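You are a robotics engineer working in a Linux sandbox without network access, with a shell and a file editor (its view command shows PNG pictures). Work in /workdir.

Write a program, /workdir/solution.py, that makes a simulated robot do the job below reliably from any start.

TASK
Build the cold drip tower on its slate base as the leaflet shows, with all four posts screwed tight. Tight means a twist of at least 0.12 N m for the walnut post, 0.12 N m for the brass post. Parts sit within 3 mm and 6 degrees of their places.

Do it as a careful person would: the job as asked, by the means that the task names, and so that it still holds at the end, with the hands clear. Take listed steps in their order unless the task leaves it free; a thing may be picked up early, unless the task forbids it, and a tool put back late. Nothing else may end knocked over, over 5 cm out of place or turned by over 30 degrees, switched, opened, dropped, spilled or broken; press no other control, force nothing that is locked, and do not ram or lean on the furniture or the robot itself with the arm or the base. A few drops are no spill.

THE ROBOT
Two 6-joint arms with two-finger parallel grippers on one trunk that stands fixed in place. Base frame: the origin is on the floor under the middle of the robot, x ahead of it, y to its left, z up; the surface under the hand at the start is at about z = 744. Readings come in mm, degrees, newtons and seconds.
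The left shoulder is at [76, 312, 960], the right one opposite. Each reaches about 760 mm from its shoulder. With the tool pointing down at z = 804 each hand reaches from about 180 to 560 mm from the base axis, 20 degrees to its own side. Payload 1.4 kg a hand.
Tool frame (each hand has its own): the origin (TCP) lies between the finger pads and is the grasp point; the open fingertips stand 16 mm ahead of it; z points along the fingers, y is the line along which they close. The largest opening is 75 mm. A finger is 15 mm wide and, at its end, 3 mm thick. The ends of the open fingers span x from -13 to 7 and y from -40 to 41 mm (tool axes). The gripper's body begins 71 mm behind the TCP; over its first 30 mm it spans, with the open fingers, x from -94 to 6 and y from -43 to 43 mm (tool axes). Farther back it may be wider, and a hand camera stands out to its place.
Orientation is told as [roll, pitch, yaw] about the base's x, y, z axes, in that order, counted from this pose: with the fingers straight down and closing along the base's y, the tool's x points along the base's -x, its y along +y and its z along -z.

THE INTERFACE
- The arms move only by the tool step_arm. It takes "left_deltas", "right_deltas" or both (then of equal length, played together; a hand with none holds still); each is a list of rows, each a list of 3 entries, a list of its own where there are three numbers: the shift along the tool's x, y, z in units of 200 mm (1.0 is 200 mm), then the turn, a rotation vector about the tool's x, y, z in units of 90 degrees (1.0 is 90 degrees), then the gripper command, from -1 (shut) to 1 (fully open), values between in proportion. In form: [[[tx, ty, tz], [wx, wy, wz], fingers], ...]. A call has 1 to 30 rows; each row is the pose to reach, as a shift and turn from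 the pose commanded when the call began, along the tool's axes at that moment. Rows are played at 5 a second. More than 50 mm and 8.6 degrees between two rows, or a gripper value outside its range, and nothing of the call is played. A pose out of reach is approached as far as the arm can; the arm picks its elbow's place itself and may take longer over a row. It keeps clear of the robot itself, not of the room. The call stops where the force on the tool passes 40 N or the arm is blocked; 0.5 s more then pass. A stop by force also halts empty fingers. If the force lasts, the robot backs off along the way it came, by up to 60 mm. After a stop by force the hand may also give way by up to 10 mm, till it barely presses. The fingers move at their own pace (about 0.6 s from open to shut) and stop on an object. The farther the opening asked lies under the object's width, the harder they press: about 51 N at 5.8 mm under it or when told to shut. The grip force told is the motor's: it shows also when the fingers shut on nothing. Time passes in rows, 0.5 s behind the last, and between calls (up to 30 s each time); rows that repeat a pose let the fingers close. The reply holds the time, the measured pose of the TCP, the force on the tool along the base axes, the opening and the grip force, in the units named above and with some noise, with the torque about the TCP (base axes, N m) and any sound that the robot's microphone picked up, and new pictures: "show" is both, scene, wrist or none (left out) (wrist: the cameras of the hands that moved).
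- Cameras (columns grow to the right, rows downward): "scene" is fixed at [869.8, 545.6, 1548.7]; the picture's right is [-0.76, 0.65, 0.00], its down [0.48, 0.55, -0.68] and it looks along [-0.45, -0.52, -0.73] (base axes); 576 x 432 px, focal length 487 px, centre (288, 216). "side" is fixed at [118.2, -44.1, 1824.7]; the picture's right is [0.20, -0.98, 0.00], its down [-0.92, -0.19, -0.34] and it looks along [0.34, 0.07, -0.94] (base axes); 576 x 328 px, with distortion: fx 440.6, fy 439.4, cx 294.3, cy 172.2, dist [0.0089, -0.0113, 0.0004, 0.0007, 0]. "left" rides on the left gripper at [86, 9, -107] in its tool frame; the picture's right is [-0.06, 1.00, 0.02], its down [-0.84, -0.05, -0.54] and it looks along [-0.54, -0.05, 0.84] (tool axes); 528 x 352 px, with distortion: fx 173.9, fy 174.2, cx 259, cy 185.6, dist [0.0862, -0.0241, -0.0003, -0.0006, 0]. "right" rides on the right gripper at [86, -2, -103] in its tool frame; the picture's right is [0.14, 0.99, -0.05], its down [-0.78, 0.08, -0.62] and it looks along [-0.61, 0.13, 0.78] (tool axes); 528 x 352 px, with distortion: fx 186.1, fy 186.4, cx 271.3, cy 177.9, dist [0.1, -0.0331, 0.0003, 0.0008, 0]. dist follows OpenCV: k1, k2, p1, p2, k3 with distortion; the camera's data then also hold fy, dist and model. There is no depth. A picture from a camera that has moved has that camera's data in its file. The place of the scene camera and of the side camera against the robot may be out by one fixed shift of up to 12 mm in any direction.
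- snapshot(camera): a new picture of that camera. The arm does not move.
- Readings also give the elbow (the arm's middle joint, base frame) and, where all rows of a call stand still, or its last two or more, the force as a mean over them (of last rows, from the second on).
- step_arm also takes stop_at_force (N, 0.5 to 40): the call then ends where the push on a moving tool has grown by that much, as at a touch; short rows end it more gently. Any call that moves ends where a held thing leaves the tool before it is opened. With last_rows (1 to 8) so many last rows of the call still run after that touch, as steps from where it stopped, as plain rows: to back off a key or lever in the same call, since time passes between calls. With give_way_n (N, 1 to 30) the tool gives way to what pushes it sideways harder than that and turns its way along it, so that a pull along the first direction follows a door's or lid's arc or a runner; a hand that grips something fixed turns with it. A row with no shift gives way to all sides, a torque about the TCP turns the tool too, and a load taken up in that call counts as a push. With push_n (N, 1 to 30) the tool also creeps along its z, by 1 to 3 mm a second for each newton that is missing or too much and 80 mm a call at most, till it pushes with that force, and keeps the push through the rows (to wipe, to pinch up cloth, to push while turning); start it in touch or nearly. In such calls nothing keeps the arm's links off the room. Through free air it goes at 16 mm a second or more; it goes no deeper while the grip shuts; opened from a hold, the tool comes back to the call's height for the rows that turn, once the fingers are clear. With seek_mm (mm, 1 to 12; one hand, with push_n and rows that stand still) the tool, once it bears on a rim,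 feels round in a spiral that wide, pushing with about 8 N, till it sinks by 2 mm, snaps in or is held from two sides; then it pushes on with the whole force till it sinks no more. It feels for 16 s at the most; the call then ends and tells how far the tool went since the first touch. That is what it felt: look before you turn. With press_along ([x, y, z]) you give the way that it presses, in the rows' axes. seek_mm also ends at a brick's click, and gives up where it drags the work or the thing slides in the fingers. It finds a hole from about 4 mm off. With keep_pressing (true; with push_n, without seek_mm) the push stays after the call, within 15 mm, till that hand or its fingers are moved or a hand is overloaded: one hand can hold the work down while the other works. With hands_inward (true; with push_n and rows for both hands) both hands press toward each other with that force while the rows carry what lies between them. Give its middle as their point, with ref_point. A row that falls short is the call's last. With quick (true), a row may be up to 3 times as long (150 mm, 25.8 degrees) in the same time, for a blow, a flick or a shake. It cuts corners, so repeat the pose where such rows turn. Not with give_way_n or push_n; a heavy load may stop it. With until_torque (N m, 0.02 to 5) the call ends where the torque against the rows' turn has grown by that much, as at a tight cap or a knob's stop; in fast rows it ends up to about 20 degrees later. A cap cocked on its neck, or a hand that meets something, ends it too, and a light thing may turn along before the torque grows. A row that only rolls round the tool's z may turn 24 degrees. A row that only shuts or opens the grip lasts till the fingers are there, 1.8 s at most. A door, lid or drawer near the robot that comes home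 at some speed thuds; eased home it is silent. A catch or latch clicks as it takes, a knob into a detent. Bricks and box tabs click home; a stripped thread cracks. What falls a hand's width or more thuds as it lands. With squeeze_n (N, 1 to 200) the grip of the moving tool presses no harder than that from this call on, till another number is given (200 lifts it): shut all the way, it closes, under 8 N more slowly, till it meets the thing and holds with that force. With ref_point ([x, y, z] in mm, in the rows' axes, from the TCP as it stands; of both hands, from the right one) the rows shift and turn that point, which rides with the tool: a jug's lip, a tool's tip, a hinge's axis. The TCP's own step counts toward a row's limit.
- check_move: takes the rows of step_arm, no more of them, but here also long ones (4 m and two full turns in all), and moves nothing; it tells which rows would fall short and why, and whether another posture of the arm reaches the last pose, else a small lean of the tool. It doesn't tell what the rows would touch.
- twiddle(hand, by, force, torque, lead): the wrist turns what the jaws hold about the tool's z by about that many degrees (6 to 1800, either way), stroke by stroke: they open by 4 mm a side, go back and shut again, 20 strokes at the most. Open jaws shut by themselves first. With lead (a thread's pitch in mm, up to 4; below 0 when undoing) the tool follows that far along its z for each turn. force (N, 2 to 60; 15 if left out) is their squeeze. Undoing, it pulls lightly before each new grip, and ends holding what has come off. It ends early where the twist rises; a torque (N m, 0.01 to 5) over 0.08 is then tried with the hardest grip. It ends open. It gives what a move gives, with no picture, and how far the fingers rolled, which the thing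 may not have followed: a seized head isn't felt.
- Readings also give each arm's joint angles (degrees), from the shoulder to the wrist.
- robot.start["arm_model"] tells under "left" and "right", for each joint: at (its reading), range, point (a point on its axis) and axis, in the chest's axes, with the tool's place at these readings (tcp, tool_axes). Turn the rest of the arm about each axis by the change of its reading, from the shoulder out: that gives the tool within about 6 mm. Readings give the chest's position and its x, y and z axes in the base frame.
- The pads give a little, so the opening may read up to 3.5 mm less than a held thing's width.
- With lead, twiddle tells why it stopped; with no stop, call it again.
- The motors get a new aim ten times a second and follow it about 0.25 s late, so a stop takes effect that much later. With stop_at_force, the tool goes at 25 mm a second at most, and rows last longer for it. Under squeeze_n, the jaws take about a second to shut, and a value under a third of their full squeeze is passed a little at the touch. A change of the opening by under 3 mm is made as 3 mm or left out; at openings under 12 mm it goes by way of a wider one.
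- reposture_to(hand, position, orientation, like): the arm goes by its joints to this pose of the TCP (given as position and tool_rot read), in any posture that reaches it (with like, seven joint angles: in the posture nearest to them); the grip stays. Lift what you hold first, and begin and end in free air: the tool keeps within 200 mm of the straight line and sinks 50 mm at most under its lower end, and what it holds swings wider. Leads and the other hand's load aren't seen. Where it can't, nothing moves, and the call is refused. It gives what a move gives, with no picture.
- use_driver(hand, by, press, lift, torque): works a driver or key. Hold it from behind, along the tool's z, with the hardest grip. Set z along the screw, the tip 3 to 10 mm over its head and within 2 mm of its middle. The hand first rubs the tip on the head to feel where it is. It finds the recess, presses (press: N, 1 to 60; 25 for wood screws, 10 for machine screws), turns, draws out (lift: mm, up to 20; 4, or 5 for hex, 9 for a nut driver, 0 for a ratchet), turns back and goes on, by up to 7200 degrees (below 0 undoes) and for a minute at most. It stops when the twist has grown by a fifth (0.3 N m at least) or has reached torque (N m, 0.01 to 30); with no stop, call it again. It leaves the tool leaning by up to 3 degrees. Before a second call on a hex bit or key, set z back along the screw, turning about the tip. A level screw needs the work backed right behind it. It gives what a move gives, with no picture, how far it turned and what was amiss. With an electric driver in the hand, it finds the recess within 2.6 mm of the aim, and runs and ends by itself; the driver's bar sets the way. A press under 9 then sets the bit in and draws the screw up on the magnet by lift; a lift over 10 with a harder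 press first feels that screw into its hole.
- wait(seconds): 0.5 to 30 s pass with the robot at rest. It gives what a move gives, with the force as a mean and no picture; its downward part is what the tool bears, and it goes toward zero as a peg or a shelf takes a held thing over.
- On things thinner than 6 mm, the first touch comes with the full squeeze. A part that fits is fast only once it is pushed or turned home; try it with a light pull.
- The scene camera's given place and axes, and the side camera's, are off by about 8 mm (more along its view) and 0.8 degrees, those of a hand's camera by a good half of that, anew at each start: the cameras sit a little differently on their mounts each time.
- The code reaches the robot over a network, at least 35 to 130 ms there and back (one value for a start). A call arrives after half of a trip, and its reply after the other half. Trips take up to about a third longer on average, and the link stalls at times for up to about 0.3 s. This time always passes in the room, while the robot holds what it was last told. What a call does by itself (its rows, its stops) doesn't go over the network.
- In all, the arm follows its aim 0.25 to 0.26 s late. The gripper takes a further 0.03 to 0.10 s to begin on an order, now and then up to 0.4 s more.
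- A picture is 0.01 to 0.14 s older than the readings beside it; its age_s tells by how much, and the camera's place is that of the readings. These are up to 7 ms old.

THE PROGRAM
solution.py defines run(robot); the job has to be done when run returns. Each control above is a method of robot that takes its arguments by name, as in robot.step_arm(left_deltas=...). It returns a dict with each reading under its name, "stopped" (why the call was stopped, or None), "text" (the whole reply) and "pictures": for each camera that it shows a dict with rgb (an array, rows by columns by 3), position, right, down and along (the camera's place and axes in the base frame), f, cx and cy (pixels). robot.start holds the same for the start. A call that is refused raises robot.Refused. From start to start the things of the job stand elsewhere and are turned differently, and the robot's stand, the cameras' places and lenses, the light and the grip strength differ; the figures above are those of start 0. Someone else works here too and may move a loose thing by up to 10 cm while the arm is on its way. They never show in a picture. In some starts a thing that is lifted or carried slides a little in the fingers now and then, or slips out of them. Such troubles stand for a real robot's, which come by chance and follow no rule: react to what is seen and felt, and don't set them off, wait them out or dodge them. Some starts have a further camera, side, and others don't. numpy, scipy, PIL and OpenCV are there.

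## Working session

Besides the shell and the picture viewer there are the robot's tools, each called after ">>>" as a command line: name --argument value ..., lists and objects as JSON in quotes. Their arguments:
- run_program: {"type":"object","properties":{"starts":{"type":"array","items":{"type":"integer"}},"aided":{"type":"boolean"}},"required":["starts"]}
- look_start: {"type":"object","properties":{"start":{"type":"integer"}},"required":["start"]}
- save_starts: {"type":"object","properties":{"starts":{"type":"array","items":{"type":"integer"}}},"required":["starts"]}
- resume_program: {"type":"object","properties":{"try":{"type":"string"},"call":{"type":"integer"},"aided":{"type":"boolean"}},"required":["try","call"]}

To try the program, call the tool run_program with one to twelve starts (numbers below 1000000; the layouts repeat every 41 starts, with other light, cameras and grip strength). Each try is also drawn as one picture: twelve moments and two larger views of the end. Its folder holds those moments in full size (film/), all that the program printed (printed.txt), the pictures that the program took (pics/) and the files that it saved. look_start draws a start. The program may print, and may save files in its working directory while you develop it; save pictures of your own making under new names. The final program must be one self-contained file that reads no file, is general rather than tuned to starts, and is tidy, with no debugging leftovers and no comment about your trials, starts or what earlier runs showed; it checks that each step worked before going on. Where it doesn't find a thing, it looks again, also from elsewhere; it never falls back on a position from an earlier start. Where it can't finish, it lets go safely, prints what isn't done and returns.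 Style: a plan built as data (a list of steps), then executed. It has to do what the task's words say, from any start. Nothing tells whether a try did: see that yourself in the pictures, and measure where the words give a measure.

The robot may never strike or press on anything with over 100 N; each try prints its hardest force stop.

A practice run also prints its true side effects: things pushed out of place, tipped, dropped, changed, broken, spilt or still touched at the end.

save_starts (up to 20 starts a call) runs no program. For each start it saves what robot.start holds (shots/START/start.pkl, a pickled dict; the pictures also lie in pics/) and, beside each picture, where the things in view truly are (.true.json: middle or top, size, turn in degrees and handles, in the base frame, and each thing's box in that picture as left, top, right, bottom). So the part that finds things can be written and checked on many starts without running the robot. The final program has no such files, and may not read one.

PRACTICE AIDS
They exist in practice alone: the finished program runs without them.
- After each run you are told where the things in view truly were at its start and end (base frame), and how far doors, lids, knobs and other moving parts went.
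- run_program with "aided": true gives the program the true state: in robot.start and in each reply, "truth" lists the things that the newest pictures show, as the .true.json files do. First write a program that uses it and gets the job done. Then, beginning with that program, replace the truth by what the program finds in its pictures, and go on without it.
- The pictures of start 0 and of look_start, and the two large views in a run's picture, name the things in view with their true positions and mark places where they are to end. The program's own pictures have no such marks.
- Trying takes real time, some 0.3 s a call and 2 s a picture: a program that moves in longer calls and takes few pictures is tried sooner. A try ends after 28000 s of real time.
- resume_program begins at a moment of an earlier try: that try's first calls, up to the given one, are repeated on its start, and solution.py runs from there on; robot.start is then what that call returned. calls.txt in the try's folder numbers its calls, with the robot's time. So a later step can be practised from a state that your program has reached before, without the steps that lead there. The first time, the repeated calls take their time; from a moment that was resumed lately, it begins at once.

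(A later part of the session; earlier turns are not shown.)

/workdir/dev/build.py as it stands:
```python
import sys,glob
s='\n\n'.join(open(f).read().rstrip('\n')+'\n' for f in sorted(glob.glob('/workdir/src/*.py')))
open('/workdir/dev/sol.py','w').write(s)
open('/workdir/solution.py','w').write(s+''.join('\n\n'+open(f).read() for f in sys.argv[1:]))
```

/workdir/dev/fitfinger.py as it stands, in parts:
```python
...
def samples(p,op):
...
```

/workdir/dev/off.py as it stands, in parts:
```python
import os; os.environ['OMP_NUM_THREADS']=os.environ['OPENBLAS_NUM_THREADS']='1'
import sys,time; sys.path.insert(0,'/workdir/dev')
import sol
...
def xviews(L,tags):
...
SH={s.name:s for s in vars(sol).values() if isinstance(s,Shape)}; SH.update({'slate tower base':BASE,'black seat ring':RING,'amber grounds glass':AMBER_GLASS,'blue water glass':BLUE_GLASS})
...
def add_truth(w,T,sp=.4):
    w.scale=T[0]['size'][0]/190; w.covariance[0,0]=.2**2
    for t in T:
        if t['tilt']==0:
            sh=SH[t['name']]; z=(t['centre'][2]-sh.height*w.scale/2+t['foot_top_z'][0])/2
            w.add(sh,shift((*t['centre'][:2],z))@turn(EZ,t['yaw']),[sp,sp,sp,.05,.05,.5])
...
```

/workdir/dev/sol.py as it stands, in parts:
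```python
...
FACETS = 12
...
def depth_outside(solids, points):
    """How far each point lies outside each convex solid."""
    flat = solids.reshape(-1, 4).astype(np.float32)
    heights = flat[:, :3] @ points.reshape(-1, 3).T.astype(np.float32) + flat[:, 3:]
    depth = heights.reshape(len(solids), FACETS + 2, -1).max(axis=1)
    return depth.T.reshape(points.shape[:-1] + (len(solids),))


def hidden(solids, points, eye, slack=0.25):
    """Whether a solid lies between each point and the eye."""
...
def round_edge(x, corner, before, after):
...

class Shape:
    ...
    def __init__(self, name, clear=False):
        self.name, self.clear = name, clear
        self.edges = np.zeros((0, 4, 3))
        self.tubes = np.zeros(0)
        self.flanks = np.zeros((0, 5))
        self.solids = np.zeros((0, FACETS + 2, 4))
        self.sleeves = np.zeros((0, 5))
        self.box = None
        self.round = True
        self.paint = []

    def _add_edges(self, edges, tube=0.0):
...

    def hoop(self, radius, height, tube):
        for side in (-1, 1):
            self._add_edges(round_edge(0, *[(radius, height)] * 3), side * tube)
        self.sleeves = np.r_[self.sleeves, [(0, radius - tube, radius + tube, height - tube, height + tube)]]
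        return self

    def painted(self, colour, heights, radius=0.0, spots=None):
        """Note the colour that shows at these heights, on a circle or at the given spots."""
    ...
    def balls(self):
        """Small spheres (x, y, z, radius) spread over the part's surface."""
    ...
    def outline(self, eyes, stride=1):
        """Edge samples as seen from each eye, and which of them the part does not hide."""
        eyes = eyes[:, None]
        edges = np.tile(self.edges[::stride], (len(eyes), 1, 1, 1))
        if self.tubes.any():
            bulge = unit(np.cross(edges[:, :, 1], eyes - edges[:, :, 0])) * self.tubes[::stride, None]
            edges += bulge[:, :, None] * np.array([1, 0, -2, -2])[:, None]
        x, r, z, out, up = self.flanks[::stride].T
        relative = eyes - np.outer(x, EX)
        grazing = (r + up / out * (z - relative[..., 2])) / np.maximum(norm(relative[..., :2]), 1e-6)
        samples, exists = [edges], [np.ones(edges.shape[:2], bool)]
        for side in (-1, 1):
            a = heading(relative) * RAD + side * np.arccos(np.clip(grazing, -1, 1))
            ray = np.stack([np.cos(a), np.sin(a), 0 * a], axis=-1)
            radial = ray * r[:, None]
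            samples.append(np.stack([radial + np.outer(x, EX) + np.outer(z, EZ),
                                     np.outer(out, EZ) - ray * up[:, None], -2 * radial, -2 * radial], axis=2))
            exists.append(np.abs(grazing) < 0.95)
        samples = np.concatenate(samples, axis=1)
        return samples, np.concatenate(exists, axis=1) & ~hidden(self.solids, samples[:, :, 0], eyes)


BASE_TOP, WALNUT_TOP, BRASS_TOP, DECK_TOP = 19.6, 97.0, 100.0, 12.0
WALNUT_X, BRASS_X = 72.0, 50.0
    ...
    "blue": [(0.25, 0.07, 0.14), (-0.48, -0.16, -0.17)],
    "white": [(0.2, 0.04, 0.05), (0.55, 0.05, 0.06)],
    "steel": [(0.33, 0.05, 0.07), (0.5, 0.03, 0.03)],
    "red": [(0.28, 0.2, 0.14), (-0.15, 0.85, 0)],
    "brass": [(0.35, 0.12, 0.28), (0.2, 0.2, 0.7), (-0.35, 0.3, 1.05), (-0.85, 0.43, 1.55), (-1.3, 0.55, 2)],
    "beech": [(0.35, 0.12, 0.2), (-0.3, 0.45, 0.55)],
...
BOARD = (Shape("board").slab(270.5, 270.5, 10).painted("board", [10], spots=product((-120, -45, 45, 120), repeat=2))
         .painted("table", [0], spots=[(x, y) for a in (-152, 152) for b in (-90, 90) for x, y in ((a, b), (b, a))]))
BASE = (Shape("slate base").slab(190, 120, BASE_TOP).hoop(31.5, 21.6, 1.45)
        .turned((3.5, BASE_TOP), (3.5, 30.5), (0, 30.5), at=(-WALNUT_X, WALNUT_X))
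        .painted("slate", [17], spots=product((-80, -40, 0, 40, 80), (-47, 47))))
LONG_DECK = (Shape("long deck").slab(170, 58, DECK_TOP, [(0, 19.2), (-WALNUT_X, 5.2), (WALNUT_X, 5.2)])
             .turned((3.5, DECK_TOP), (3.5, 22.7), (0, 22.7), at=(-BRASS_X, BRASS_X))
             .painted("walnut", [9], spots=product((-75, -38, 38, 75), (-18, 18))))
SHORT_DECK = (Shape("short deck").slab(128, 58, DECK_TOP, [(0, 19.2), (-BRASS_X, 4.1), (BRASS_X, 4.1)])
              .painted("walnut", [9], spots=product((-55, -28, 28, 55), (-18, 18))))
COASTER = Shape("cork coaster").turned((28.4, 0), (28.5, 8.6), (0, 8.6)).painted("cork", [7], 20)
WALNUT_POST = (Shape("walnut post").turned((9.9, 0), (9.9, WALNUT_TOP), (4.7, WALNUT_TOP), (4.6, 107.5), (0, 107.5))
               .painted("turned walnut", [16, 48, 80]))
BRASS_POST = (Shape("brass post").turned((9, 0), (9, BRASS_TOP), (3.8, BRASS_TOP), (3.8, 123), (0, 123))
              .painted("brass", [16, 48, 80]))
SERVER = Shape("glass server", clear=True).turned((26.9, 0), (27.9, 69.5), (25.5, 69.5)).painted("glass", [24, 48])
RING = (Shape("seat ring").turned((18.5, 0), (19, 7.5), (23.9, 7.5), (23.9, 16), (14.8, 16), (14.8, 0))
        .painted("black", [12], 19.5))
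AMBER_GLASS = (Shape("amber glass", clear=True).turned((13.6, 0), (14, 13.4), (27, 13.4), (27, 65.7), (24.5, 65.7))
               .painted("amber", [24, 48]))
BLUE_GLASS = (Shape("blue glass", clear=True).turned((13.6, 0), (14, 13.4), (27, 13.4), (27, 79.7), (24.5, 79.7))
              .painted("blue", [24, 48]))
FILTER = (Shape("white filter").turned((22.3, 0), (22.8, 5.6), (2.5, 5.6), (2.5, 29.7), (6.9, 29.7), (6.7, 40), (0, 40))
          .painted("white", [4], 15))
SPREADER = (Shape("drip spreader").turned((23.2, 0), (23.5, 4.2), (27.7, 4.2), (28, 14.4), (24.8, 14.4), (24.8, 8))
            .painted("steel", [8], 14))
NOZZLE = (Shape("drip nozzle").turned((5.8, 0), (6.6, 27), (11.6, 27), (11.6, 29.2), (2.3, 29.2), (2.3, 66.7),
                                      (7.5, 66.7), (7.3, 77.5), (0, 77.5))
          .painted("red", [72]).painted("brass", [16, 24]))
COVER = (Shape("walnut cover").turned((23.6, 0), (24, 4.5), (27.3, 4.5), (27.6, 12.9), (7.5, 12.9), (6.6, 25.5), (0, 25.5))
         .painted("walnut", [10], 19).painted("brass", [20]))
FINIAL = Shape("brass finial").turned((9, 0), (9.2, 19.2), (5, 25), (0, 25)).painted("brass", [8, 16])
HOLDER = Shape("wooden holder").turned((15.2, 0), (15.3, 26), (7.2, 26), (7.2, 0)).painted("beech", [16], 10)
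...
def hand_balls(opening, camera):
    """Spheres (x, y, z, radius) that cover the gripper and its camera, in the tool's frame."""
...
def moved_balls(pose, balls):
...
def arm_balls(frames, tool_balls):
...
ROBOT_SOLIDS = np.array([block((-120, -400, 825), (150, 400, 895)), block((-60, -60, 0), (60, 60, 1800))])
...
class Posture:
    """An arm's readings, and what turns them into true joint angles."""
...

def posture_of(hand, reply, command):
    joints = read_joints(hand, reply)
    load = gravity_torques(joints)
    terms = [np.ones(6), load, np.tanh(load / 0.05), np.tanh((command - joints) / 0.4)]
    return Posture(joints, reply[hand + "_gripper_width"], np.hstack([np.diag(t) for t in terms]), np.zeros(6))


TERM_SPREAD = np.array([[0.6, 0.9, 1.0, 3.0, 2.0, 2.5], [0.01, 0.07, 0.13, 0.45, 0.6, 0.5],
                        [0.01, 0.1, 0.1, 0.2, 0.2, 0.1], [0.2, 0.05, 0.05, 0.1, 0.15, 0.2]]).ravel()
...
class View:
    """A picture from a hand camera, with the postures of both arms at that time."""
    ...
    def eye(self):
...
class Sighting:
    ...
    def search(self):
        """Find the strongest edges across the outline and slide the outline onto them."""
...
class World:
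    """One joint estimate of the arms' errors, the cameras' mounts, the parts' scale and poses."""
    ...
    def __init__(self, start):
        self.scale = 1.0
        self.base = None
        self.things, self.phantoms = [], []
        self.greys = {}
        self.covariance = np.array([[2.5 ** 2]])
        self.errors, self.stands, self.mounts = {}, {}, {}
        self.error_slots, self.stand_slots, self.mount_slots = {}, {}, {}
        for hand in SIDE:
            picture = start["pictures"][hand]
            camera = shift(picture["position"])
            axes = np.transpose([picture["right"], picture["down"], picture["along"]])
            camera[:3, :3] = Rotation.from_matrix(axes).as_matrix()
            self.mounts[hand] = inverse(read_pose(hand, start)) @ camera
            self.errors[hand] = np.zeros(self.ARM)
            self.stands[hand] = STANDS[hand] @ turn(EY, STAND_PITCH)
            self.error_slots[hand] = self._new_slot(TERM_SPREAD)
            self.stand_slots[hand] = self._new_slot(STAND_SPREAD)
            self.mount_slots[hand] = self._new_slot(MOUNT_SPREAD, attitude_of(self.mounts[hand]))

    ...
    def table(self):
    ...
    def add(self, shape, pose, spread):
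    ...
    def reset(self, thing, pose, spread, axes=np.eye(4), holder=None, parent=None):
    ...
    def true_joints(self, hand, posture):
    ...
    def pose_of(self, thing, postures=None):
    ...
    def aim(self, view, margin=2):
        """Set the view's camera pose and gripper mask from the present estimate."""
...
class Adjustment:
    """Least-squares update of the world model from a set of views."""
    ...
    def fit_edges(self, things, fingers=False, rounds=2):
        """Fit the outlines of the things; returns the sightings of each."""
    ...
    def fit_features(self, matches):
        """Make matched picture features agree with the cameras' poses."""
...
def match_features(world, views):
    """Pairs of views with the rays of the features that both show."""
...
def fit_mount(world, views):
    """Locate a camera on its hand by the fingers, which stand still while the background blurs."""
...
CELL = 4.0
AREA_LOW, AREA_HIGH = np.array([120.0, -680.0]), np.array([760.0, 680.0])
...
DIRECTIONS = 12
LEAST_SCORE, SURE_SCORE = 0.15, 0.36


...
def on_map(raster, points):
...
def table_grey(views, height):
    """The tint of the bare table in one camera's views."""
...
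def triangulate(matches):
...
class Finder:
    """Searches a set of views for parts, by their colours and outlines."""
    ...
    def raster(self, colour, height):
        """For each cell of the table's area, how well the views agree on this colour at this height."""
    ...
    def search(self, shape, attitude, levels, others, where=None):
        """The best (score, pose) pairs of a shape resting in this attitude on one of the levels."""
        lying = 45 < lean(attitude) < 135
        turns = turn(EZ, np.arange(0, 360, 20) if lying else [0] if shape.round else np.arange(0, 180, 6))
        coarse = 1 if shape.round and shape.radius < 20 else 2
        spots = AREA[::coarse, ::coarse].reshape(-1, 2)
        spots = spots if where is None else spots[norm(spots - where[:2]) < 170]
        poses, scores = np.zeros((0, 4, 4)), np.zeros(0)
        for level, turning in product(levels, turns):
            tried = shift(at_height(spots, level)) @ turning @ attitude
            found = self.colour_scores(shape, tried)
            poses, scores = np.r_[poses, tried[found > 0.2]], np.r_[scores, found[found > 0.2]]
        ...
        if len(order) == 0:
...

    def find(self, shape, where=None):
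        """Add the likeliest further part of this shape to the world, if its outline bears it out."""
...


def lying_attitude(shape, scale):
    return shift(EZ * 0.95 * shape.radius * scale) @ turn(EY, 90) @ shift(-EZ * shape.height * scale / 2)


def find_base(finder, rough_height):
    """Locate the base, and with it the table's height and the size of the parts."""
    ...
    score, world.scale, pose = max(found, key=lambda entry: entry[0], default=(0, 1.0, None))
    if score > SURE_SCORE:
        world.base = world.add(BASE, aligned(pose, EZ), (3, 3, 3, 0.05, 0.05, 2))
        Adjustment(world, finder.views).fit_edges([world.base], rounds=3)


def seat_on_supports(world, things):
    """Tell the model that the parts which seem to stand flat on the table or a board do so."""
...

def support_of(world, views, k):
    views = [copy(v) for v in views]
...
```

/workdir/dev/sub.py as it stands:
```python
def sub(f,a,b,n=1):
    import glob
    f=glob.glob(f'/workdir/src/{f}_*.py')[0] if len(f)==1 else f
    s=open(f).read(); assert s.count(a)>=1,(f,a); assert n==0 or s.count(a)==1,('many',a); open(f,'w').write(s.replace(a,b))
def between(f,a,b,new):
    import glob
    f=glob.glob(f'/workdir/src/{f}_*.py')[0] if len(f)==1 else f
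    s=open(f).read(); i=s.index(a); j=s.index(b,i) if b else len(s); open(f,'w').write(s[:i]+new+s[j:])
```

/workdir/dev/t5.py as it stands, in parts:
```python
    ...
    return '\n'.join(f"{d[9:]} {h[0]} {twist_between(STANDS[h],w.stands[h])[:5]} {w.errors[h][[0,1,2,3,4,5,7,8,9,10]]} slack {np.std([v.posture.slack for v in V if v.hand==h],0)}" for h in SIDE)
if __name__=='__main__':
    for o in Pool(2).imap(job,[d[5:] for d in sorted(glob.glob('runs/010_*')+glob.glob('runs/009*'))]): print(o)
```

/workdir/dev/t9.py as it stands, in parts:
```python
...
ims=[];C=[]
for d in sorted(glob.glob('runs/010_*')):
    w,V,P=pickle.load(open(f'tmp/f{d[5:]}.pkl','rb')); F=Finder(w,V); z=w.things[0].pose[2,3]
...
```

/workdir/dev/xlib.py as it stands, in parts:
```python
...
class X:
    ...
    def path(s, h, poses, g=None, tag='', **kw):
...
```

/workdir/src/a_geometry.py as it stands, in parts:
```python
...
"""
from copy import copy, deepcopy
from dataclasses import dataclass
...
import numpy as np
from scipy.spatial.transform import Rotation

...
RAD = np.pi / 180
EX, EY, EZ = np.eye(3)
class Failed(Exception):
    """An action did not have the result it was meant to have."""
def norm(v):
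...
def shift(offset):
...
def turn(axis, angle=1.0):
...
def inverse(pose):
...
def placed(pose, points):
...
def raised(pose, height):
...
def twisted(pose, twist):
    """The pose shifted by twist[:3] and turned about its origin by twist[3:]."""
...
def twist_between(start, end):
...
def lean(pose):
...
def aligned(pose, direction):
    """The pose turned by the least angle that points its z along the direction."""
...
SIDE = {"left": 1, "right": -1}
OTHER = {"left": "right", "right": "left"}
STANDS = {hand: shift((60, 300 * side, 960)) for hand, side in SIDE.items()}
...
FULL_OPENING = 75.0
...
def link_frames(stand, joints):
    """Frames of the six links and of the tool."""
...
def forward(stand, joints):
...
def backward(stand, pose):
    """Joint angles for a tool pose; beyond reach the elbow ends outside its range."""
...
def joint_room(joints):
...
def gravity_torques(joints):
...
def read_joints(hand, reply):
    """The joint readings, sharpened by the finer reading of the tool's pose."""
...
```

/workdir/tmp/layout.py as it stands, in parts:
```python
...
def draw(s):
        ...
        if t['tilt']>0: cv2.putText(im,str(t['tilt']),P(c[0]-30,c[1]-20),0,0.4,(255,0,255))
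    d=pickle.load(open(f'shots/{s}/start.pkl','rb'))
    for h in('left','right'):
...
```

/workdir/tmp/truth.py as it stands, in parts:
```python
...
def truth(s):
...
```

```bash
cd /workdir && python3 - <<'EOF'
import sys; sys.path.insert(0,'dev')
from sub import *
sub('a','import copy, deepcopy','import copy')
sub('a','from scipy.spatial.transform','from scipy.spatial import cKDTree\nfrom scipy.spatial.transform')
sub('b','''(0.55, 0.05, 0.06)]''','''(0.6, 0.05, 0.06), (0.33, 0.02, 0.06)]''')
sub('b','''"white": [(0.2, 0.04''','''"white": [(0.14, 0.04''')
sub('b','(0.2, 0.2, 0.7), ','(0.1, 0.22, 0.9), ')
sub('b','''        self.box = None
''','''        self.box = self.mouth = None
''')
sub('b','''    def hoop(self''','''    def dished(self, *profile):
        """Add the edges inside a hollow; the profile runs inward from its mouth."""
        self.mouth = profile[0][0]
        for before, corner, after in zip(profile, profile[1:], profile[2:]):
            self._add_edges(round_edge(0, corner, before, after))
        return self

    def hoop(self''')
sub('b','''        return samples, np.concatenate(exists, axis=1) & ~hidden(self.solids, samples[:, :, 0], eyes)
''','''        points = samples[:, :, 0]
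        seen = ~hidden(self.solids, points, eyes)
        if self.mouth:
            sight = eyes - points
            crossing = points + sight * (self.height - points[..., 2:]) / np.maximum(sight[..., 2:], 1e-3)
            seen |= norm(crossing[..., :2]) < self.mouth
        return samples, np.concatenate(exists, axis=1) & seen
''')
sub('b','''            .painted("steel"''','''            .dished((24.8, 14.4), (24.1, 5.5), (2.5, 2.5), (0, -4)).painted("steel"''')
between('d','    def find(self','def lying_attitude','''    def find(self, shape, least_score, where=None):
        """The pose of the likeliest part of this shape that the world does not hold yet."""
        world = self.world
        others = [t for t in world.things if not t.holder and (t.shape is BOARD) == (shape is BOARD)]
        others += [t for t in world.phantoms if t.shape is shape]
        levels = [world.table] + [world.table + BOARD.height * world.scale] * (shape is not BOARD)
        found = self.search(shape, np.eye(4), levels, others, where)
        if shape.height > 2.2 * shape.radius and not (found and found[0][0] > SURE_SCORE):
            found += self.search(shape, lying_attitude(shape, world.scale), levels, others, where)
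        score, pose = max(found, key=lambda pair: pair[0], default=(0, None))
        return pose if score > least_score else None

    def table_top(self):
        """Raster of the distance to the edge of the table that the base stands on."""
        bare = (self.raster("table", self.world.table) > 0.4).astype(np.uint8)
        bare = cv2.morphologyEx(bare, cv2.MORPH_OPEN, np.ones((5, 5), np.uint8))
        patch = max(cv2.findContours(bare, cv2.RETR_EXTERNAL, cv2.CHAIN_APPROX_SIMPLE)[0], key=cv2.contourArea)
        corners = [(placed(t.pose, t.shape.edges[:, 0] * self.world.scale)[:, :2] - AREA_LOW)[:, ::-1] / CELL
                   for t in self.world.things]
        hull = cv2.convexHull(np.concatenate([patch[:, 0]] + corners).astype(np.int32))
        top = cv2.fillConvexPoly(np.zeros_like(bare), hull, 1)
        return CELL * (cv2.distanceTransform(top, cv2.DIST_L2, 3) - cv2.distanceTransform(1 - top, cv2.DIST_L2, 3))


''')
sub('d','''        spots = spots if where is None else spots[norm(spots - where[:2]) < 170]
''','''        if self.world.top is not None:
            spots = spots[on_map(self.world.top, spots) > -CELL]
        if where is not None:
            spots = spots[norm(spots - where[:2]) < 170]
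''')
sub('c','        self.base = None\n','        self.base = self.top = self.clutter = None\n')
between('d','def support_of',None,'''def find_parts(finder, shapes):
    """Add those of the shapes to the world that the views show, the plainest first."""
    world, things, shapes = finder.world, [], sorted(shapes, key=lambda s: (s is SERVER, -s.radius * s.height))
    for least_score in (SURE_SCORE, LEAST_SCORE):
        for shape in list(shapes):
            pose = finder.find(shape, least_score)
            if pose is not None:
                things.append(world.add(shape, pose, FOUND_SPREAD))
                shapes.remove(shape)
    Adjustment(world, finder.views).fit_edges(things)
    seat_on_supports(world, things)


def find_clutter(world, points):
    """Those feature points that crowd above the table and belong to no part, such as the leaflet's."""
    points = points[(points[:, 2] > world.table + 25) & (points[:, 0] > 200)]
    for thing in world.things:
        points = points[thing.shape.distance(placed(inverse(thing.pose), points) / world.scale) > 30]
    points = np.unique(np.rint(points / 8), axis=0) * 8
    return cKDTree(points[cKDTree(points).query_ball_point(points, 30, return_length=True) > 8])


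def survey(world, views, shapes):
    """Calibrate arms and cameras on the first views, and find everything on the table."""
    for hand in SIDE:
        fit_mount(world, [view for view in views if view.hand == hand])
    matches = match_features(world, views)
    Adjustment(world, views).fit_features(matches)
    points = triangulate(matches)
    rough_height = np.percentile(points[(np.abs(points[:, :2] - (400, 0)) < (200, 420)).all(axis=1), 2], 20)
    for hand in SIDE:
        world.greys[hand] = table_grey([view for view in views if view.hand == hand], rough_height - BOARD.height)
    finder = Finder(world, views)
    find_base(finder, rough_height)
    find_parts(finder, [BOARD, BOARD])
    world.top = finder.table_top()
    find_parts(finder, shapes + [HOLDER])
    world.clutter = find_clutter(world, points)
''')
sub('d','''    if score > SURE_SCORE:
        world.base = world.add(BASE, aligned(pose, EZ), (3, 3, 3, 0.05, 0.05, 2))
        Adjustment(world, finder.views).fit_edges([world.base], rounds=3)
''','''    if score < SURE_SCORE:
        raise Failed("the slate base was not found")
    world.base = world.add(BASE, aligned(pose, EZ), (3, 3, 3, 0.05, 0.05, 2))
    Adjustment(world, finder.views).fit_edges([world.base], rounds=3)
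''')
sub('d','0.15, 0.36\n','0.2, 0.38\nFOUND_SPREAD = (2, 2, 2, 3, 3, 2)\n')
EOF
cat > src/e_motion.py <<'EOF'
# ------------------------------------------------------------------ motion

DEAD_BAND = np.array([0.45, 1.3, 1.2, 1.0, 0.75, 0.85])
DRAG = np.array([0.4, 0.9, 0.85, 0.7, 0.7, 0.8])
DROOP = np.array([0, 0.2, 0.2, 0.2, 0, 0])
SHAKE = DEAD_BAND * (1, 1, -1, 1, 1, 1)
MOST_ROWS = 30


def tool_pose(place, azimuth, tilt):
    """The tool at a place, with its fingers tilted from straight down toward the azimuth."""
    return shift(place) @ turn(EZ, azimuth) @ turn(EY, 180 - np.asarray(tilt))


def line_between(start, end, count):
    return twisted(start, np.outer(np.arange(1, count + 1) / count, twist_between(start, end)))


def row_sizes(poses):
    """Each step between the poses, as a share of what one row may do."""
    steps = inverse(poses[:-1]) @ poses[1:]
    return np.maximum(norm(steps[:, :3, 3]) / 50, Rotation.from_matrix(steps[:, :3, :3]).magnitude() / RAD / 8.6)


class Arms:
    """Moves the soft, sticky arms to true poses, and takes their cameras' pictures."""

    def __init__(self, robot, world):
        self.robot, self.world = robot, world
        self.commands = {hand: read_joints(hand, robot.start) for hand in SIDE}
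        self.openings = dict.fromkeys(SIDE, FULL_OPENING)
        self.droops = dict.fromkeys(SIDE, DROOP)
        self.postures = {hand: posture_of(hand, robot.start, self.commands[hand]) for hand in SIDE}
        self.reply = robot.start

    def joints(self, hand):
        return self.world.true_joints(hand, self.postures[hand])

    def tool(self, hand):
        return self.world.tool(hand, self.postures[hand])

    def readings_for(self, hand, joints):
        """What the joints read when they truly stand at these angles."""
        errors, slack = self.world.errors[hand], self.postures[hand].slack
        readings = joints - self.postures[hand].terms @ errors
        return np.array([true - error_terms(near, near) @ errors - slack for true, near in zip(joints, readings)])

    def play(self, hand, commands, **options):
        """Send joint commands as rows; returns why they were stopped, if they were."""
        fingers = float(np.clip(2 * self.openings[hand] / FULL_OPENING - 1, -1, 1))
        for first in range(0, len(commands), MOST_ROWS):
            part = np.array(commands[first:first + MOST_ROWS])
            moves = inverse(forward(STANDS[hand], self.commands[hand])) @ forward(STANDS[hand], part)
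            twists = [twist_between(np.eye(4), move) for move in moves]
            rows = [[(twist[:3] / 200).tolist(), (twist[3:] / 90).tolist(), fingers] for twist in twists]
            self.reply = self.robot.step_arm(**{hand + "_deltas": rows}, **options)
            self.commands[hand] = read_joints(hand, self.reply) if self.reply["stopped"] else part[-1]
            for side, old in list(self.postures.items()):
                self.postures[side] = new = posture_of(side, self.reply, self.commands[side])
                new.slack = old.slack * np.exp(-(norm(new.joints - old.joints) / 25) ** 2)
            if self.reply["stopped"]:
                return self.reply["stopped"]
        return None

    def move(self, hand, commands, **options):
        stopped = self.play(hand, commands, **options)
        if stopped:
            raise Failed(f"the {hand} arm was stopped: {stopped}")

    def _leading(self, hand, joints):
        """Commands that run ahead of a way through true joint angles by the joints' friction."""
        readings = self.readings_for(hand, joints)
        anchor, pull, commands = self.postures[hand].joints, np.zeros(6), []
        for reading in readings:
            moving = np.abs(reading - anchor) > 0.05
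            pull, anchor = np.where(moving, np.sign(reading - anchor), pull), np.where(moving, reading, anchor)
            commands.append(reading + pull * DRAG - self.droops[hand])
        return commands

    def travel(self, hand, corners, pace=0.62):
        """Go through true joint angles, easing in and out."""
        corners = [self.joints(hand), *corners]
        way = np.concatenate([np.linspace(a, b, 40) for a, b in zip(corners, corners[1:])])
        gone = np.r_[0, np.cumsum(row_sizes(forward(STANDS[hand], way)) + 1e-6)]
        count = int(gone[-1] / pace) + 3
        speeds = np.minimum(np.minimum(np.arange(count), np.arange(count)[::-1]) + 1, 3)
        marks = np.cumsum(speeds) / speeds.sum() * gone[-1]
        commands = self._leading(hand, np.transpose([np.interp(marks, gone, column) for column in way.T]))
        self.move(hand, commands + commands[-1:])

    def follow(self, hand, poses, **options):
        commands = self._leading(hand, backward(self.world.stands[hand], poses))
        return self.play(hand, commands + commands[-1:], **options)

    def glide(self, hand, pose, step=8.0):
        """Go straight to a true pose."""
        twist = twist_between(self.tool(hand), pose)
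        count = int(max(norm(twist[:3]) / step, norm(twist[3:]) / 4)) + 1
        if self.follow(hand, line_between(self.tool(hand), pose, count)):
            raise Failed(f"the {hand} arm was stopped: {self.reply['stopped']}")

    def settle(self, hand, pose, size=1.6):
        """Come to rest on a nearby pose by a fading shake, which frees the joints from their friction."""
        goal = self.readings_for(hand, backward(self.world.stands[hand], pose[None]))[0]
        sizes = np.r_[np.linspace(size, 0.4, 12) * np.resize((1, 1, -1, -1), 12), 0]
        self.move(hand, goal - self.droops[hand] + np.outer(sizes, SHAKE))
        return self.postures[hand].joints - goal

    def grip(self, hand, opening, **options):
        self.openings[hand] = opening
        self.move(hand, [self.postures[hand].joints - self.droops[hand]] * (6 if opening == 0 else 3), **options)
        return self.postures[hand].opening

    def look(self, hand):
        picture = self.robot.snapshot(camera=hand)["pictures"][hand]
        view = View(hand, picture, dict(self.postures))
        self.world.aim(view)
        return view
EOF
cat > src/f_planning.py <<'EOF'
# ---------------------------------------------------------------- planning

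TRAVEL_GAP = 18.0
HOVER = 45.0
TILTS = np.arange(-48, 79, 6)


@dataclass(frozen=True)
class Grip:
    """Where the pads hold a part: height, width there, the pads' point along the tool, and squeeze."""
    height: float
    width: float
    bite: float = 10.0
    squeeze: float = 30.0


GRIPS = {
    COASTER: Grip(8.5, 57, squeeze=20), WALNUT_POST: Grip(84, 19.8, 4), SERVER: Grip(56, 55.5, 4, 25),
    LONG_DECK: Grip(9.5, 58, squeeze=40), BRASS_POST: Grip(87, 18, 4, 40), RING: Grip(15.5, 47.8, squeeze=20),
    AMBER_GLASS: Grip(54, 54, 4, 25), FILTER: Grip(37.5, 13.6), SPREADER: Grip(12.5, 55.8, squeeze=20),
    SHORT_DECK: Grip(9.5, 58, squeeze=40), BLUE_GLASS: Grip(60, 54, 4, 25), NOZZLE: Grip(74.5, 14.8),
    COVER: Grip(22, 14), FINIAL: Grip(14, 18.3),
}


@dataclass
class Grasp:
    """One hand's way to carry a part: the tool's poses at both ends, and the part's pose in the tool."""
    hand: str
    pick: np.ndarray
    place: np.ndarray
    held: np.ndarray
    merit: float


def pick_opening(shape, scale):
    return min(FULL_OPENING, GRIPS[shape].width * scale + 16)


def release_opening(shape, scale):
    return min(FULL_OPENING, GRIPS[shape].width * scale + 8)


class Planner:
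    """Finds grasps, viewpoints and ways that keep the arms clear of everything."""

    def __init__(self, world, arms):
        self.world, self.arms = world, arms
        self.random = np.random.default_rng(1)

    def tool_balls(self, hand, opening=None, cargo=()):
        """Spheres over the hand and what it carries, given as (shape, pose in the tool) or as held now."""
        world = self.world
        if opening is None:
            opening = self.arms.postures[hand].opening
            cargo = [(t.shape, t.pose) for t in world.things if t.holder == hand]
        return np.concatenate([hand_balls(opening, world.mounts[hand])]
                              + [moved_balls(pose, shape.balls() * world.scale) for shape, pose in cargo])

    def balls_at(self, hand, joints, tool_balls=None):
        tool_balls = self.tool_balls(hand) if tool_balls is None else tool_balls
        return arm_balls(link_frames(self.world.stands[hand], joints), tool_balls)

    def gaps(self, balls, ignore=(), other_arm=None, grazing=False):
        """The least distance to any obstacle for each set of spheres; a grazing hand may near the table."""
        world = self.world
        centres, radii = balls[..., :3].reshape(-1, 3), balls[..., 3].ravel()
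        floor = centres[:, 2] - world.table
        gaps = world.clutter.query(centres, distance_upper_bound=100)[0] - 12
        back = np.flatnonzero(centres[:, 0] < 240)
        gaps[back] = np.minimum(gaps[back], depth_outside(ROBOT_SOLIDS, centres[back]).min(axis=-1))
        for thing in world.things:
            if not thing.holder and thing not in ignore:
                pose, shape = world.pose_of(thing), thing.shape
                reach = world.scale * (shape.radius + shape.height * np.sin(lean(pose) * RAD)) + 2 * TRAVEL_GAP
                near = np.flatnonzero(np.abs(centres[:, 1] - pose[1, 3]) < reach + radii)
                near = near[np.abs(centres[near, 0] - pose[0, 3]) < reach + radii[near]]
                distance = shape.distance(placed(inverse(pose), centres[near]) / world.scale) * world.scale
                nearest = floor if shape is BOARD else gaps
                nearest[near] = np.minimum(nearest[near], distance)
        if other_arm is not None:
            for group in (other_arm[other_arm[:, 3] < 15], other_arm[other_arm[:, 3] >= 15]):
                distance, index = cKDTree(group[:, :3]).query(centres, 3, distance_upper_bound=150)
                gaps = np.minimum(gaps, (distance - np.r_[group[:, 3], 0][index]).min(axis=1) - 5)
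        floor = np.where(grazing & (floor > radii * 1.3 - 1), np.inf, floor)
        return (np.minimum(gaps, floor) - radii).reshape(balls.shape[:-1]).min(axis=-1)

    def route(self, hand, goal):
        """Corners of a free way from where the arm is to these true joint angles."""
        stand, start, tool_balls = self.world.stands[hand], self.arms.joints(hand), self.tool_balls(hand)
        other = self.balls_at(OTHER[hand], self.arms.joints(OTHER[hand]))

        def gaps(joints):
            return self.gaps(self.balls_at(hand, joints, tool_balls), other_arm=other)

        ends = np.array([start, goal])
        places, end_gaps = forward(stand, ends)[:, :3, 3], gaps(ends)

        def free(a, b, margin):
            way = np.linspace(a, b, int(np.max(np.abs(b - a) / (1.5, 2, 2, 4, 5, 8))) + 3)
            away = norm(forward(stand, way)[:, None, :3, 3] - places)
            needed = np.minimum(margin, np.min(end_gaps - 2 + np.maximum(away - 40, 0) / 8, axis=1))
            return all(np.all(gaps(way[k::3]) > needed[k::3]) for k in range(3))

        if free(start, goal, TRAVEL_GAP):
            return [goal]
        poses = forward(stand, start + self.random.random((400, 1)).round(1) * (goal - start))
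        detours = self.random.normal(size=(400, 6)) * (50, 50, 50, 12, 12, 12) + (-20, 0, 90, 0, -12, 0)
        vias = backward(stand, twisted(poses, detours * self.random.uniform(0.3, 2.5, (400, 1))))
        vias = vias[joint_room(vias) > 3]
        vias = vias[np.argsort(norm(vias - start) + norm(vias - goal))]
        vias = vias[gaps(vias) > TRAVEL_GAP + 5]
        vias = vias[::len(vias) // 60 + 1]
        for margin in (TRAVEL_GAP, TRAVEL_GAP / 2):
            firsts, lasts = [], []
            for via in vias:
                first, last = free(start, via, margin), free(via, goal, margin)
                if first and last:
                    return [via, goal]
                firsts, lasts = firsts + [via] * first, lasts + [via] * last
            for first, last in sorted(product(firsts, lasts), key=lambda pair: norm(pair[0] - pair[1]))[:60]:
                if free(first, last, margin):
                    return [first, last, goal]
        raise Failed(f"no free way was found for the {hand} arm")

    def holds(self, shape, azimuths, tilts):
        """Tool poses in the part's frame."""
        grip = GRIPS[shape]
        return tool_pose(EZ * grip.height * self.world.scale, azimuths, tilts) @ shift(-EZ * grip.bite)

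    def stances(self, hand, shape, pose, opening, rise, ignore):
        """For each tilt, the merit and the pose of the best stance of the tool at a part in this pose."""
        azimuths = np.arange(0, 360, 12 if shape.round else 180)
        tools = pose @ self.holds(shape, azimuths, TILTS[:, None])
        rises = np.linspace(0, rise, int(rise / 25) + 2)
        joints = backward(self.world.stands[hand], raised(tools[:, :, None], rises))
        room = joint_room(joints).min(axis=-1)
        merits = np.full(room.shape, -np.inf)
        fit = (room > 4) & (tools[..., 2, 2] < -0.15)
        if fit.any():
            gaps = self.gaps(self.balls_at(hand, joints[fit], self.tool_balls(hand, opening)), ignore, grazing=True)
            gaps, wrist = gaps.min(axis=-1), np.abs(joints[fit][:, 0, 4:]).sum(axis=-1)
            merits[fit] = np.where(gaps > 0.5, -40 / np.clip(gaps, 0.5, 15) - 40 / room[fit] - wrist / 80, -np.inf)
        return merits.max(axis=1), tools[np.arange(len(TILTS)), merits.argmax(axis=1)]

    def grasp(self, thing, start, goal, rise, mates=(), hands=SIDE):
        """The best way to carry a part from one pose to another, or None."""
        shape, scale, best = thing.shape, self.world.scale, None
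        for hand in hands:
            pick_merits, picks = self.stances(hand, shape, start, pick_opening(shape, scale), HOVER, [thing])
            if np.isfinite(pick_merits).any():
                merits, places = self.stances(hand, shape, goal, release_opening(shape, scale), rise, [thing, *mates])
                merits += pick_merits - ((TILTS - 12) / 25) ** 2
                k = merits.argmax()
                if merits[k] > (best.merit if best else -np.inf):
                    best = Grasp(hand, picks[k], places[k], inverse(self.holds(shape, 0, TILTS[k])), merits[k])
        return best
EOF
python3 - <<'EOF'
import sys; sys.path.insert(0,'/workdir/dev')
from sub import *
between('c','def posture_of','TERM_SPREAD','''def error_terms(joints, command):
    """What each joint's error is made of: an offset, sag and play under its load, and backlash."""
    load = gravity_torques(joints)
    terms = [np.ones(6), load, np.tanh(load / 0.05), np.tanh((command - joints) / 0.4)]
    return np.hstack([np.diag(term) for term in terms])


def posture_of(hand, reply, command):
    joints = read_joints(hand, reply)
    return Posture(joints, reply[hand + "_gripper_width"], error_terms(joints, command), np.zeros(6))


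''')
sub('b','heights.reshape(len(solids), FACETS + 2, -1)','heights.reshape(len(solids), FACETS + 2, points.size // 3)')
EOF
cat > dev/t8.py <<'EOF'
from off import *
import glob
from multiprocessing import Pool
ALL=[LONG_DECK,SHORT_DECK,BLUE_GLASS,AMBER_GLASS,COVER,FILTER,SPREADER,NOZZLE,SERVER,COASTER]+[WALNUT_POST,BRASS_POST,RING,FINIAL]*2
def report(w,T):
    b=w.base; tb=shift((*T[0]['centre'][:2],T[0]['foot_top_z'][0]))@turn(EZ,T[0]['yaw'])
    if tb[:3,0]@b.pose[:3,0]<0: tb=tb@turn(EZ,180)
    G=tb@inverse(b.pose); out=f"z {b.pose[2,3]:.1f} {tb[2,3]} scale {w.scale:.3f} {T[0]['size'][0]/190:.3f} n {len(w.things)} clutter {w.clutter.n} xmin {w.clutter.data[:,0].min()}"
    for th in w.things[3:]:
        sh=th.shape;p=th.pose; c=placed(G@p,EZ*sh.height*w.scale/2); e=min([(norm(c-t['centre']),lean(p)-t['tilt']) for t in T if SH[t['name']].name==sh.name]+[(99,0)])
        if (e[0]>9 or abs(e[1])>2) and 'post' not in sh.name and 'holder' not in sh.name: out+=f' {sh.name}(E{e[0]:.0f},{e[1]:.0f})'
    return out
def job(d):
    L=load(d); V=xviews(L,['scan']); w=World(L[0]['o']); T=L[0]['o']['truth']; t0=time.time()
    survey(w,V,ALL)
    pickle.dump((w,V),open(f'tmp/f{d}.pkl','wb'))
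    return f"{d} t {time.time()-t0:.0f} "+report(w,T)
if __name__=='__main__':
    for o in Pool(2).imap(job,[d[5:] for d in sorted(glob.glob('runs/010_*'))]): print(o)
EOF
python3 dev/build.py && time python3 dev/t8.py
```

```text
010_start41 t 45 z 747.8 744.0 scale 1.041 1.058 n 22 clutter 767 xmin 656.0 brass finial(E99,0)
010_start43 t 42 z 749.8 745.0 scale 0.959 0.974 n 22 clutter 702 xmin 552.0
010_start47 t 47 z 733.0 731.0 scale 0.975 0.989 n 22 clutter 525 xmin 560.0 drip spreader(E6,4)
010_start49 t 44 z 747.2 749.0 scale 0.979 0.989 n 22 clutter 514 xmin 712.0 brass finial(E99,0)
010_start52 t 45 z 736.2 735.0 scale 1.043 1.058 n 22 clutter 552 xmin 600.0 cork coaster(E4,6)
010_start56 t 38 z 744.2 743.0 scale 1.000 1.016 n 22 clutter 619 xmin 576.0 seat ring(E6,-18)
010_start58 t 46 z 733.1 730.0 scale 1.015 1.021 n 22 clutter 392 xmin 560.0
010_start69 t 41 z 748.3 748.0 scale 0.937 0.947 n 22 clutter 754 xmin 552.0 drip spreader(E2,5)
010_start72 t 47 z 733.3 732.0 scale 0.965 0.979 n 22 clutter 647 xmin 584.0 brass finial(E99,0)
010_start74 t 43 z 733.9 732.0 scale 0.936 0.953 n 22 clutter 457 xmin 664.0 drip spreader(E6,3)
010_start76 t 35 z 737.3 736.0 scale 0.923 0.937 n 22 clutter 469 xmin 576.0
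010_start81 t 36 z 747.2 745.0 scale 1.058 1.074 n 22 clutter 262 xmin 632.0
real	4m16.763s
user	8m0.481s
sys	0m20.968s
```

```bash
cd /workdir && cat > src/g_plan.py <<'EOF'
# -------------------------------------------------------------------- plan

@dataclass(frozen=True)
class Step:
    """Put a part on an earlier one, at x and z in that one's frame; it sinks by `entry` on the way home."""
    name: str
    shape: Shape
    on: str
    x: float
    z: float
    entry: float
    screwed: bool = False


GLASS_FLOOR = 16.0
PLAN = [
    Step("cork coaster", COASTER, "base", 0, BASE_TOP, 4),
    Step("first walnut post", WALNUT_POST, "base", WALNUT_X, BASE_TOP, 11, screwed=True),
    Step("second walnut post", WALNUT_POST, "base", -WALNUT_X, BASE_TOP, 11, screwed=True),
    Step("glass server", SERVER, "cork coaster", 0, COASTER.height, 0),
    Step("long deck", LONG_DECK, "base", 0, BASE_TOP + WALNUT_TOP, 10.5),
    Step("first brass post", BRASS_POST, "long deck", BRASS_X, DECK_TOP, 11, screwed=True),
    Step("second brass post", BRASS_POST, "long deck", -BRASS_X, DECK_TOP, 11, screwed=True),
    Step("lower seat ring", RING, "long deck", 0, DECK_TOP - 7.5, 7.5),
    Step("amber glass", AMBER_GLASS, "lower seat ring", 0, RING.height - 13.4, 13.4),
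    Step("white filter", FILTER, "amber glass", 0, GLASS_FLOOR, AMBER_GLASS.height - GLASS_FLOOR),
    Step("drip spreader", SPREADER, "amber glass", 0, AMBER_GLASS.height - 4.2, 4.2),
    Step("short deck", SHORT_DECK, "long deck", 0, DECK_TOP + BRASS_TOP, 23),
    Step("upper seat ring", RING, "short deck", 0, DECK_TOP - 7.5, 7.5),
    Step("blue glass", BLUE_GLASS, "upper seat ring", 0, RING.height - 13.4, 13.4),
    Step("drip nozzle", NOZZLE, "blue glass", 0, GLASS_FLOOR - 27, BLUE_GLASS.height - GLASS_FLOOR + 27),
    Step("walnut cover", COVER, "blue glass", 0, BLUE_GLASS.height - 4.5, 4.5),
    Step("first finial", FINIAL, "short deck", BRASS_X, DECK_TOP, 11),
    Step("second finial", FINIAL, "short deck", -BRASS_X, DECK_TOP, 11),
]
EOF
cat > dev/t11.py <<'EOF'
from off import *
sys.path.insert(0,'tmp'); from truth import truth
from multiprocessing import Pool
class R: pass
def job(s):
    T=truth(s); st=pickle.load(open(f'shots/{s}/start.pkl','rb')); w=World(st); r=R(); r.start=st; A=Arms(r,w); P=Planner(w,A); t0=time.time()
    b=[t for t in T if 'base' in t['name']][0]; w.scale=b['size'][0]/190; w.clutter=cKDTree([[2000,0,0]])
    for t in [b]+[t for t in T if t is not b]:
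        sh=SH[t['name']]; th=w.add(sh,shift((*t['centre'][:2],t['centre'][2]-sh.height*w.scale/2))@turn(EZ,t['yaw']),[1]*6)
    w.base=w.things[0]; built={'base':w.base}; out=f"{s} {b['centre'][:2]} {b['yaw']}:"
    if w.base.pose[0,0]<0: w.base.pose=w.base.pose@turn(EZ,180)
    for k in PLAN:
        c=[t for t in w.things if t.shape is k.shape and not t.parent]; loc=shift(np.array((k.x,0,k.z))*w.scale); goal=w.pose_of(built[k.on])@loc
        rise=k.entry*w.scale+20; g=None
        if c: th=c[0]; g=P.grasp(th,th.pose,goal,rise)
        else: th=w.add(k.shape,np.eye(4),[1]*6)
        nm=k.shape.name.split()[1][:3]
        if g: out+=f" {g.hand[0]}{180-lean(g.place):.0f}"+('!' if g.merit<-35 else '')
        else:
            pl=''.join(f'{h[0]}{TILTS[np.isfinite(m)].min()}' for h in SIDE for m in [P.stances(h,k.shape,goal,release_opening(k.shape,w.scale),rise,[th])[0]] if np.isfinite(m).any())
            out+=f" [{nm} {pl or 'NONE'}]" if c or not pl else ' .'
        w.reset(th,loc,[1]*6,parent=built[k.on]); built[k.name]=th
    return out+f' {time.time()-t0:.0f}s'
if __name__=='__main__':
    for o in Pool(2).imap(job,range(41)): print(o.replace('.0',''))
EOF
python3 dev/build.py && time python3 dev/t11.py
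```

```text
0 [502, -83] -179: [coa NONE] l48 . r30 r24 . . [rin l66r-42] r24 r24 r30 r36 l54! r42 [noz NONE] r48 [fin l72r-48] l48 2s
1 [348, -16] 95: [coa NONE] l24 . r24 [dec l0r-6] . . l24! r24 r18 r18 l30 l18! l42 [noz NONE] r36 r48 l42 3s
2 [391, -4] -78: [coa NONE] l24 . l30 l30 . . l24! r18 r18! r24 l30 l18! r36 [noz NONE] r42 r48 l42 3s
3 [492, -71] 10: [coa NONE] l42 . r30 r36 . . [rin l60r-42] r24 r24 r30 [dec l60r30] l42! r42 [noz NONE] r48 [fin l66r78] l48 2s
4 [404, -29] -169: [coa NONE] l24 . r18 r24 . . [rin l78r78] r18 l42! r18 r30 [rin l78r-12] r30 [noz NONE] r54 l30 l42 3s
5 [414, 50] 18: [coa NONE] l30 . r24 r42 . . [rin l72r72] r24 r24 r30 l36 l18! l42 [noz NONE] r42 l30 l42 2s
6 [429, -3] -95: [coa NONE] l24 . r24 r36 . . [rin l66r66] r24 r24 r24 r42 l24! l36 [noz NONE] r42 l42 r48 3s
7 [432, -79] 92: [coa NONE] l36 . r18 r24 . . [rin l66r66] r24 r24 r24 r42 l36! r36 [noz NONE] r42 [fin l66r-48] l42 3s
8 [469, -55] 94: [coa NONE] l36 . r30 r30 . . [rin l66r66] r24 r30 r24 l48 [rin l66r-24] r42 [noz NONE] r42 [fin l66r-48] l42 2s
9 [392, -120] 84: [coa NONE] l24 . r18 r18 . . [rin l72r72] r18 [fil l30r12] r12 r30 [rin l66r-24] r30 [noz NONE] r36 l42 r42 3s
10 [461, -69] -95: [coa NONE] l24 . r24 l36 . . [rin l78r78] r18 r24 r24 r42 [rin l78r78] r36 [noz NONE] r36 l42 [fin l-48r-48] 3s
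11 [376, 96] 92: [coa NONE] r30 . l18 l36 . . r36! l24 l24 l24 r42 l30! l36 [noz NONE] r48 r42 r48! 2s
12 [394, -76] -15: [coa NONE] l30 . r24 r30 . . l24! r24 r18 r24 l36 l30! r36 [noz NONE] r36 r54 l42 3s
13 [402, -115] 160: [coa NONE] r30 . r18 r24 . . l24! r18 r18 r18 r36 [rin l66r-24] r30 [noz NONE] r36 [fin l72r-48] r42 3s
14 [312, 8] -179: [coa NONE] l24 . r24 r18 . . [rin l60r60] l24 l24 r18 l30 l12! r36 [noz NONE] r48 l30 l42 4s
15 [427, 27] -96: [coa NONE] l24 . r24 r24 . . [rin l60r60] r24 r24 r24 l24 l24! r42 [noz NONE] l54 l48 l42 3s
16 [541, 116] 49: [coa NONE] l30 . l42 l36 . . [rin l78] l24! l24 l36 [dec l72r54] [rin l72r72] r60 [noz NONE] l54 l54 l48 2s
17 [436, 47] 175: [coa NONE] l24 . r24 l6 . . l24! l24 l36 r24 [dec l24r36] l18! r42 [noz NONE] r42 l42! l42 2s
18 [342, 70] -96: [coa NONE] l18 . r24 [dec l-48r6] . . [rin l72r72] r18 l18 r24 l24 l6! l36 [noz NONE] l48 l42 l30 3s
19 [472, 28] -29: [coa NONE] l36 . r24 l18 . . l24! l24 l24 r30 l30 l24! r42 [noz NONE] r48 [fin r-48] l36 2s
20 [465, 15] -67: [coa NONE] l30 . r30 l24 . . l24! l24 r36 r30 l42 l30! r42 [noz NONE] l54 [fin l66r-48] l42 2s
21 [496, 119] -92: [coa NONE] l24 . r36 l6 . . [rin l72r72] l24 l24 l30 l48 l18! r54 [noz NONE] l54 l42 l54 2s
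22 [441, -36] -10: [coa NONE] l36 . r24 r36 . . l24! r24 r24 r24 r48 l30! r42 [noz NONE] l54 [fin l66r-42] l42 2s
23 [418, 79] -106: [coa NONE] l24 . r24 r30 . . [rin l60r-30] r24 l24 l24 r48 l18! l36 [noz NONE] l42 l48 l54 3s
24 [499, -74] -171: [coa NONE] l42 . r24 r30 . . [rin l78r78] r18 r24 r24 r36 [rin l72r72] r36 [noz NONE] r42 [fin l66r72] l48 2s
25 [530, -48] -7: [coa NONE] l48 . r24 r30 . . r24! r24 r36 r30 l48 [rin l66r66] r42 [noz NONE] l54 [fin l78r72] l42 2s
26 [429, -20] 143: [coa NONE] l30 . r18 l24 . . l24! r24 r24 r24 l30 l30! r42 [noz NONE] r42 r48 l36 2s
27 [390, -56] -97: [coa NONE] l24 . r24 r12 . . [rin l66r66] r24 r24 r24 l42 l30! r36 [noz NONE] r42 l48 r48 3s
28 [416, -78] 97: [coa NONE] l30 . r24 r36 . . [rin l72r72] r18 r24 r24 l42 [rin l72r-18] r36 [noz NONE] r36 r48 l42 3s
29 [394, -23] 49: [coa NONE] l24 . r24 r36 . . [rin l60r-30] r24 r18 r18 [dec r18] l24! r36 [noz NONE] r36 l48 l48 3s
30 [349, 53] -172: [coa NONE] l24 . r24 [dec l-12r6] . . [rin l60r60] r24 r24 r24 l30 l12! l36 [noz NONE] l48 l36 r48 3s
31 [481, 35] -103: [coa NONE] r36 . l18 r24 . . [rin l66r-24] l18 l30 l24 r42 [rin l-24r66] l36 [noz NONE] r48 l48 l48! 2s
32 [312, 63] -161: [coa NONE] l24 . r18 l6 . . [rin l66r-24] r24 l18 r24 r36 l6! r36 [noz NONE] l48 l24 l42 4s
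33 [470, -40] -169: [coa NONE] l36 . r30 r42 . . [rin l72r72] r18 r24 r24 r48 [rin l72r-18] r36 [noz NONE] r36 [fin l-48r-48] l42 2s
34 [535, -10] -99: [coa NONE] r36 . l30 r36 . . [rin l66r66] l66! l36 l54! [dec l78r54] [rin l66r60] l48 [noz NONE] r54 l54 r48 2s
35 [404, -15] -1: [coa NONE] r24 . l24 r24 . . [rin l78r78] l18 r24 l18 r30 [rin l72r18] l36 [noz NONE] r36 r36 r42 3s
36 [454, -11] -20: [coa NONE] l30 . r30 l18 . . [rin l78r78] r18 r24 r24 l30 [rin l78r78] r36 [noz NONE] r42 [fin l72r-48] l36 2s
37 [449, -154] -4: [coa NONE] r36 . r18 r24 . . [rin l60r-42] r24 r18 r12 r30 l54! r36 [noz NONE] r36 [fin l72r-48] r48 2s
38 [455, -42] -1: [coa NONE] r30 . l24 r18 . . r24! l24 r36 l30 r36 r24! l42 [noz NONE] r42 r48! l42 2s
39 [487, -22] -100: [coa NONE] l30 . r24 r30 . . [rin l60r60] r24 r24 r24 r42 l36! r42 [noz NONE] r48 l48 l54 2s
40 [446, 39] 170: [coa NONE] r36 . l18 l36 . . l24! l24 l24 l24 r48 l24! l42 [noz NONE] l42 l48! l42 2s
real	0m52.840s
user	1m40.998s
sys	0m2.187s
```

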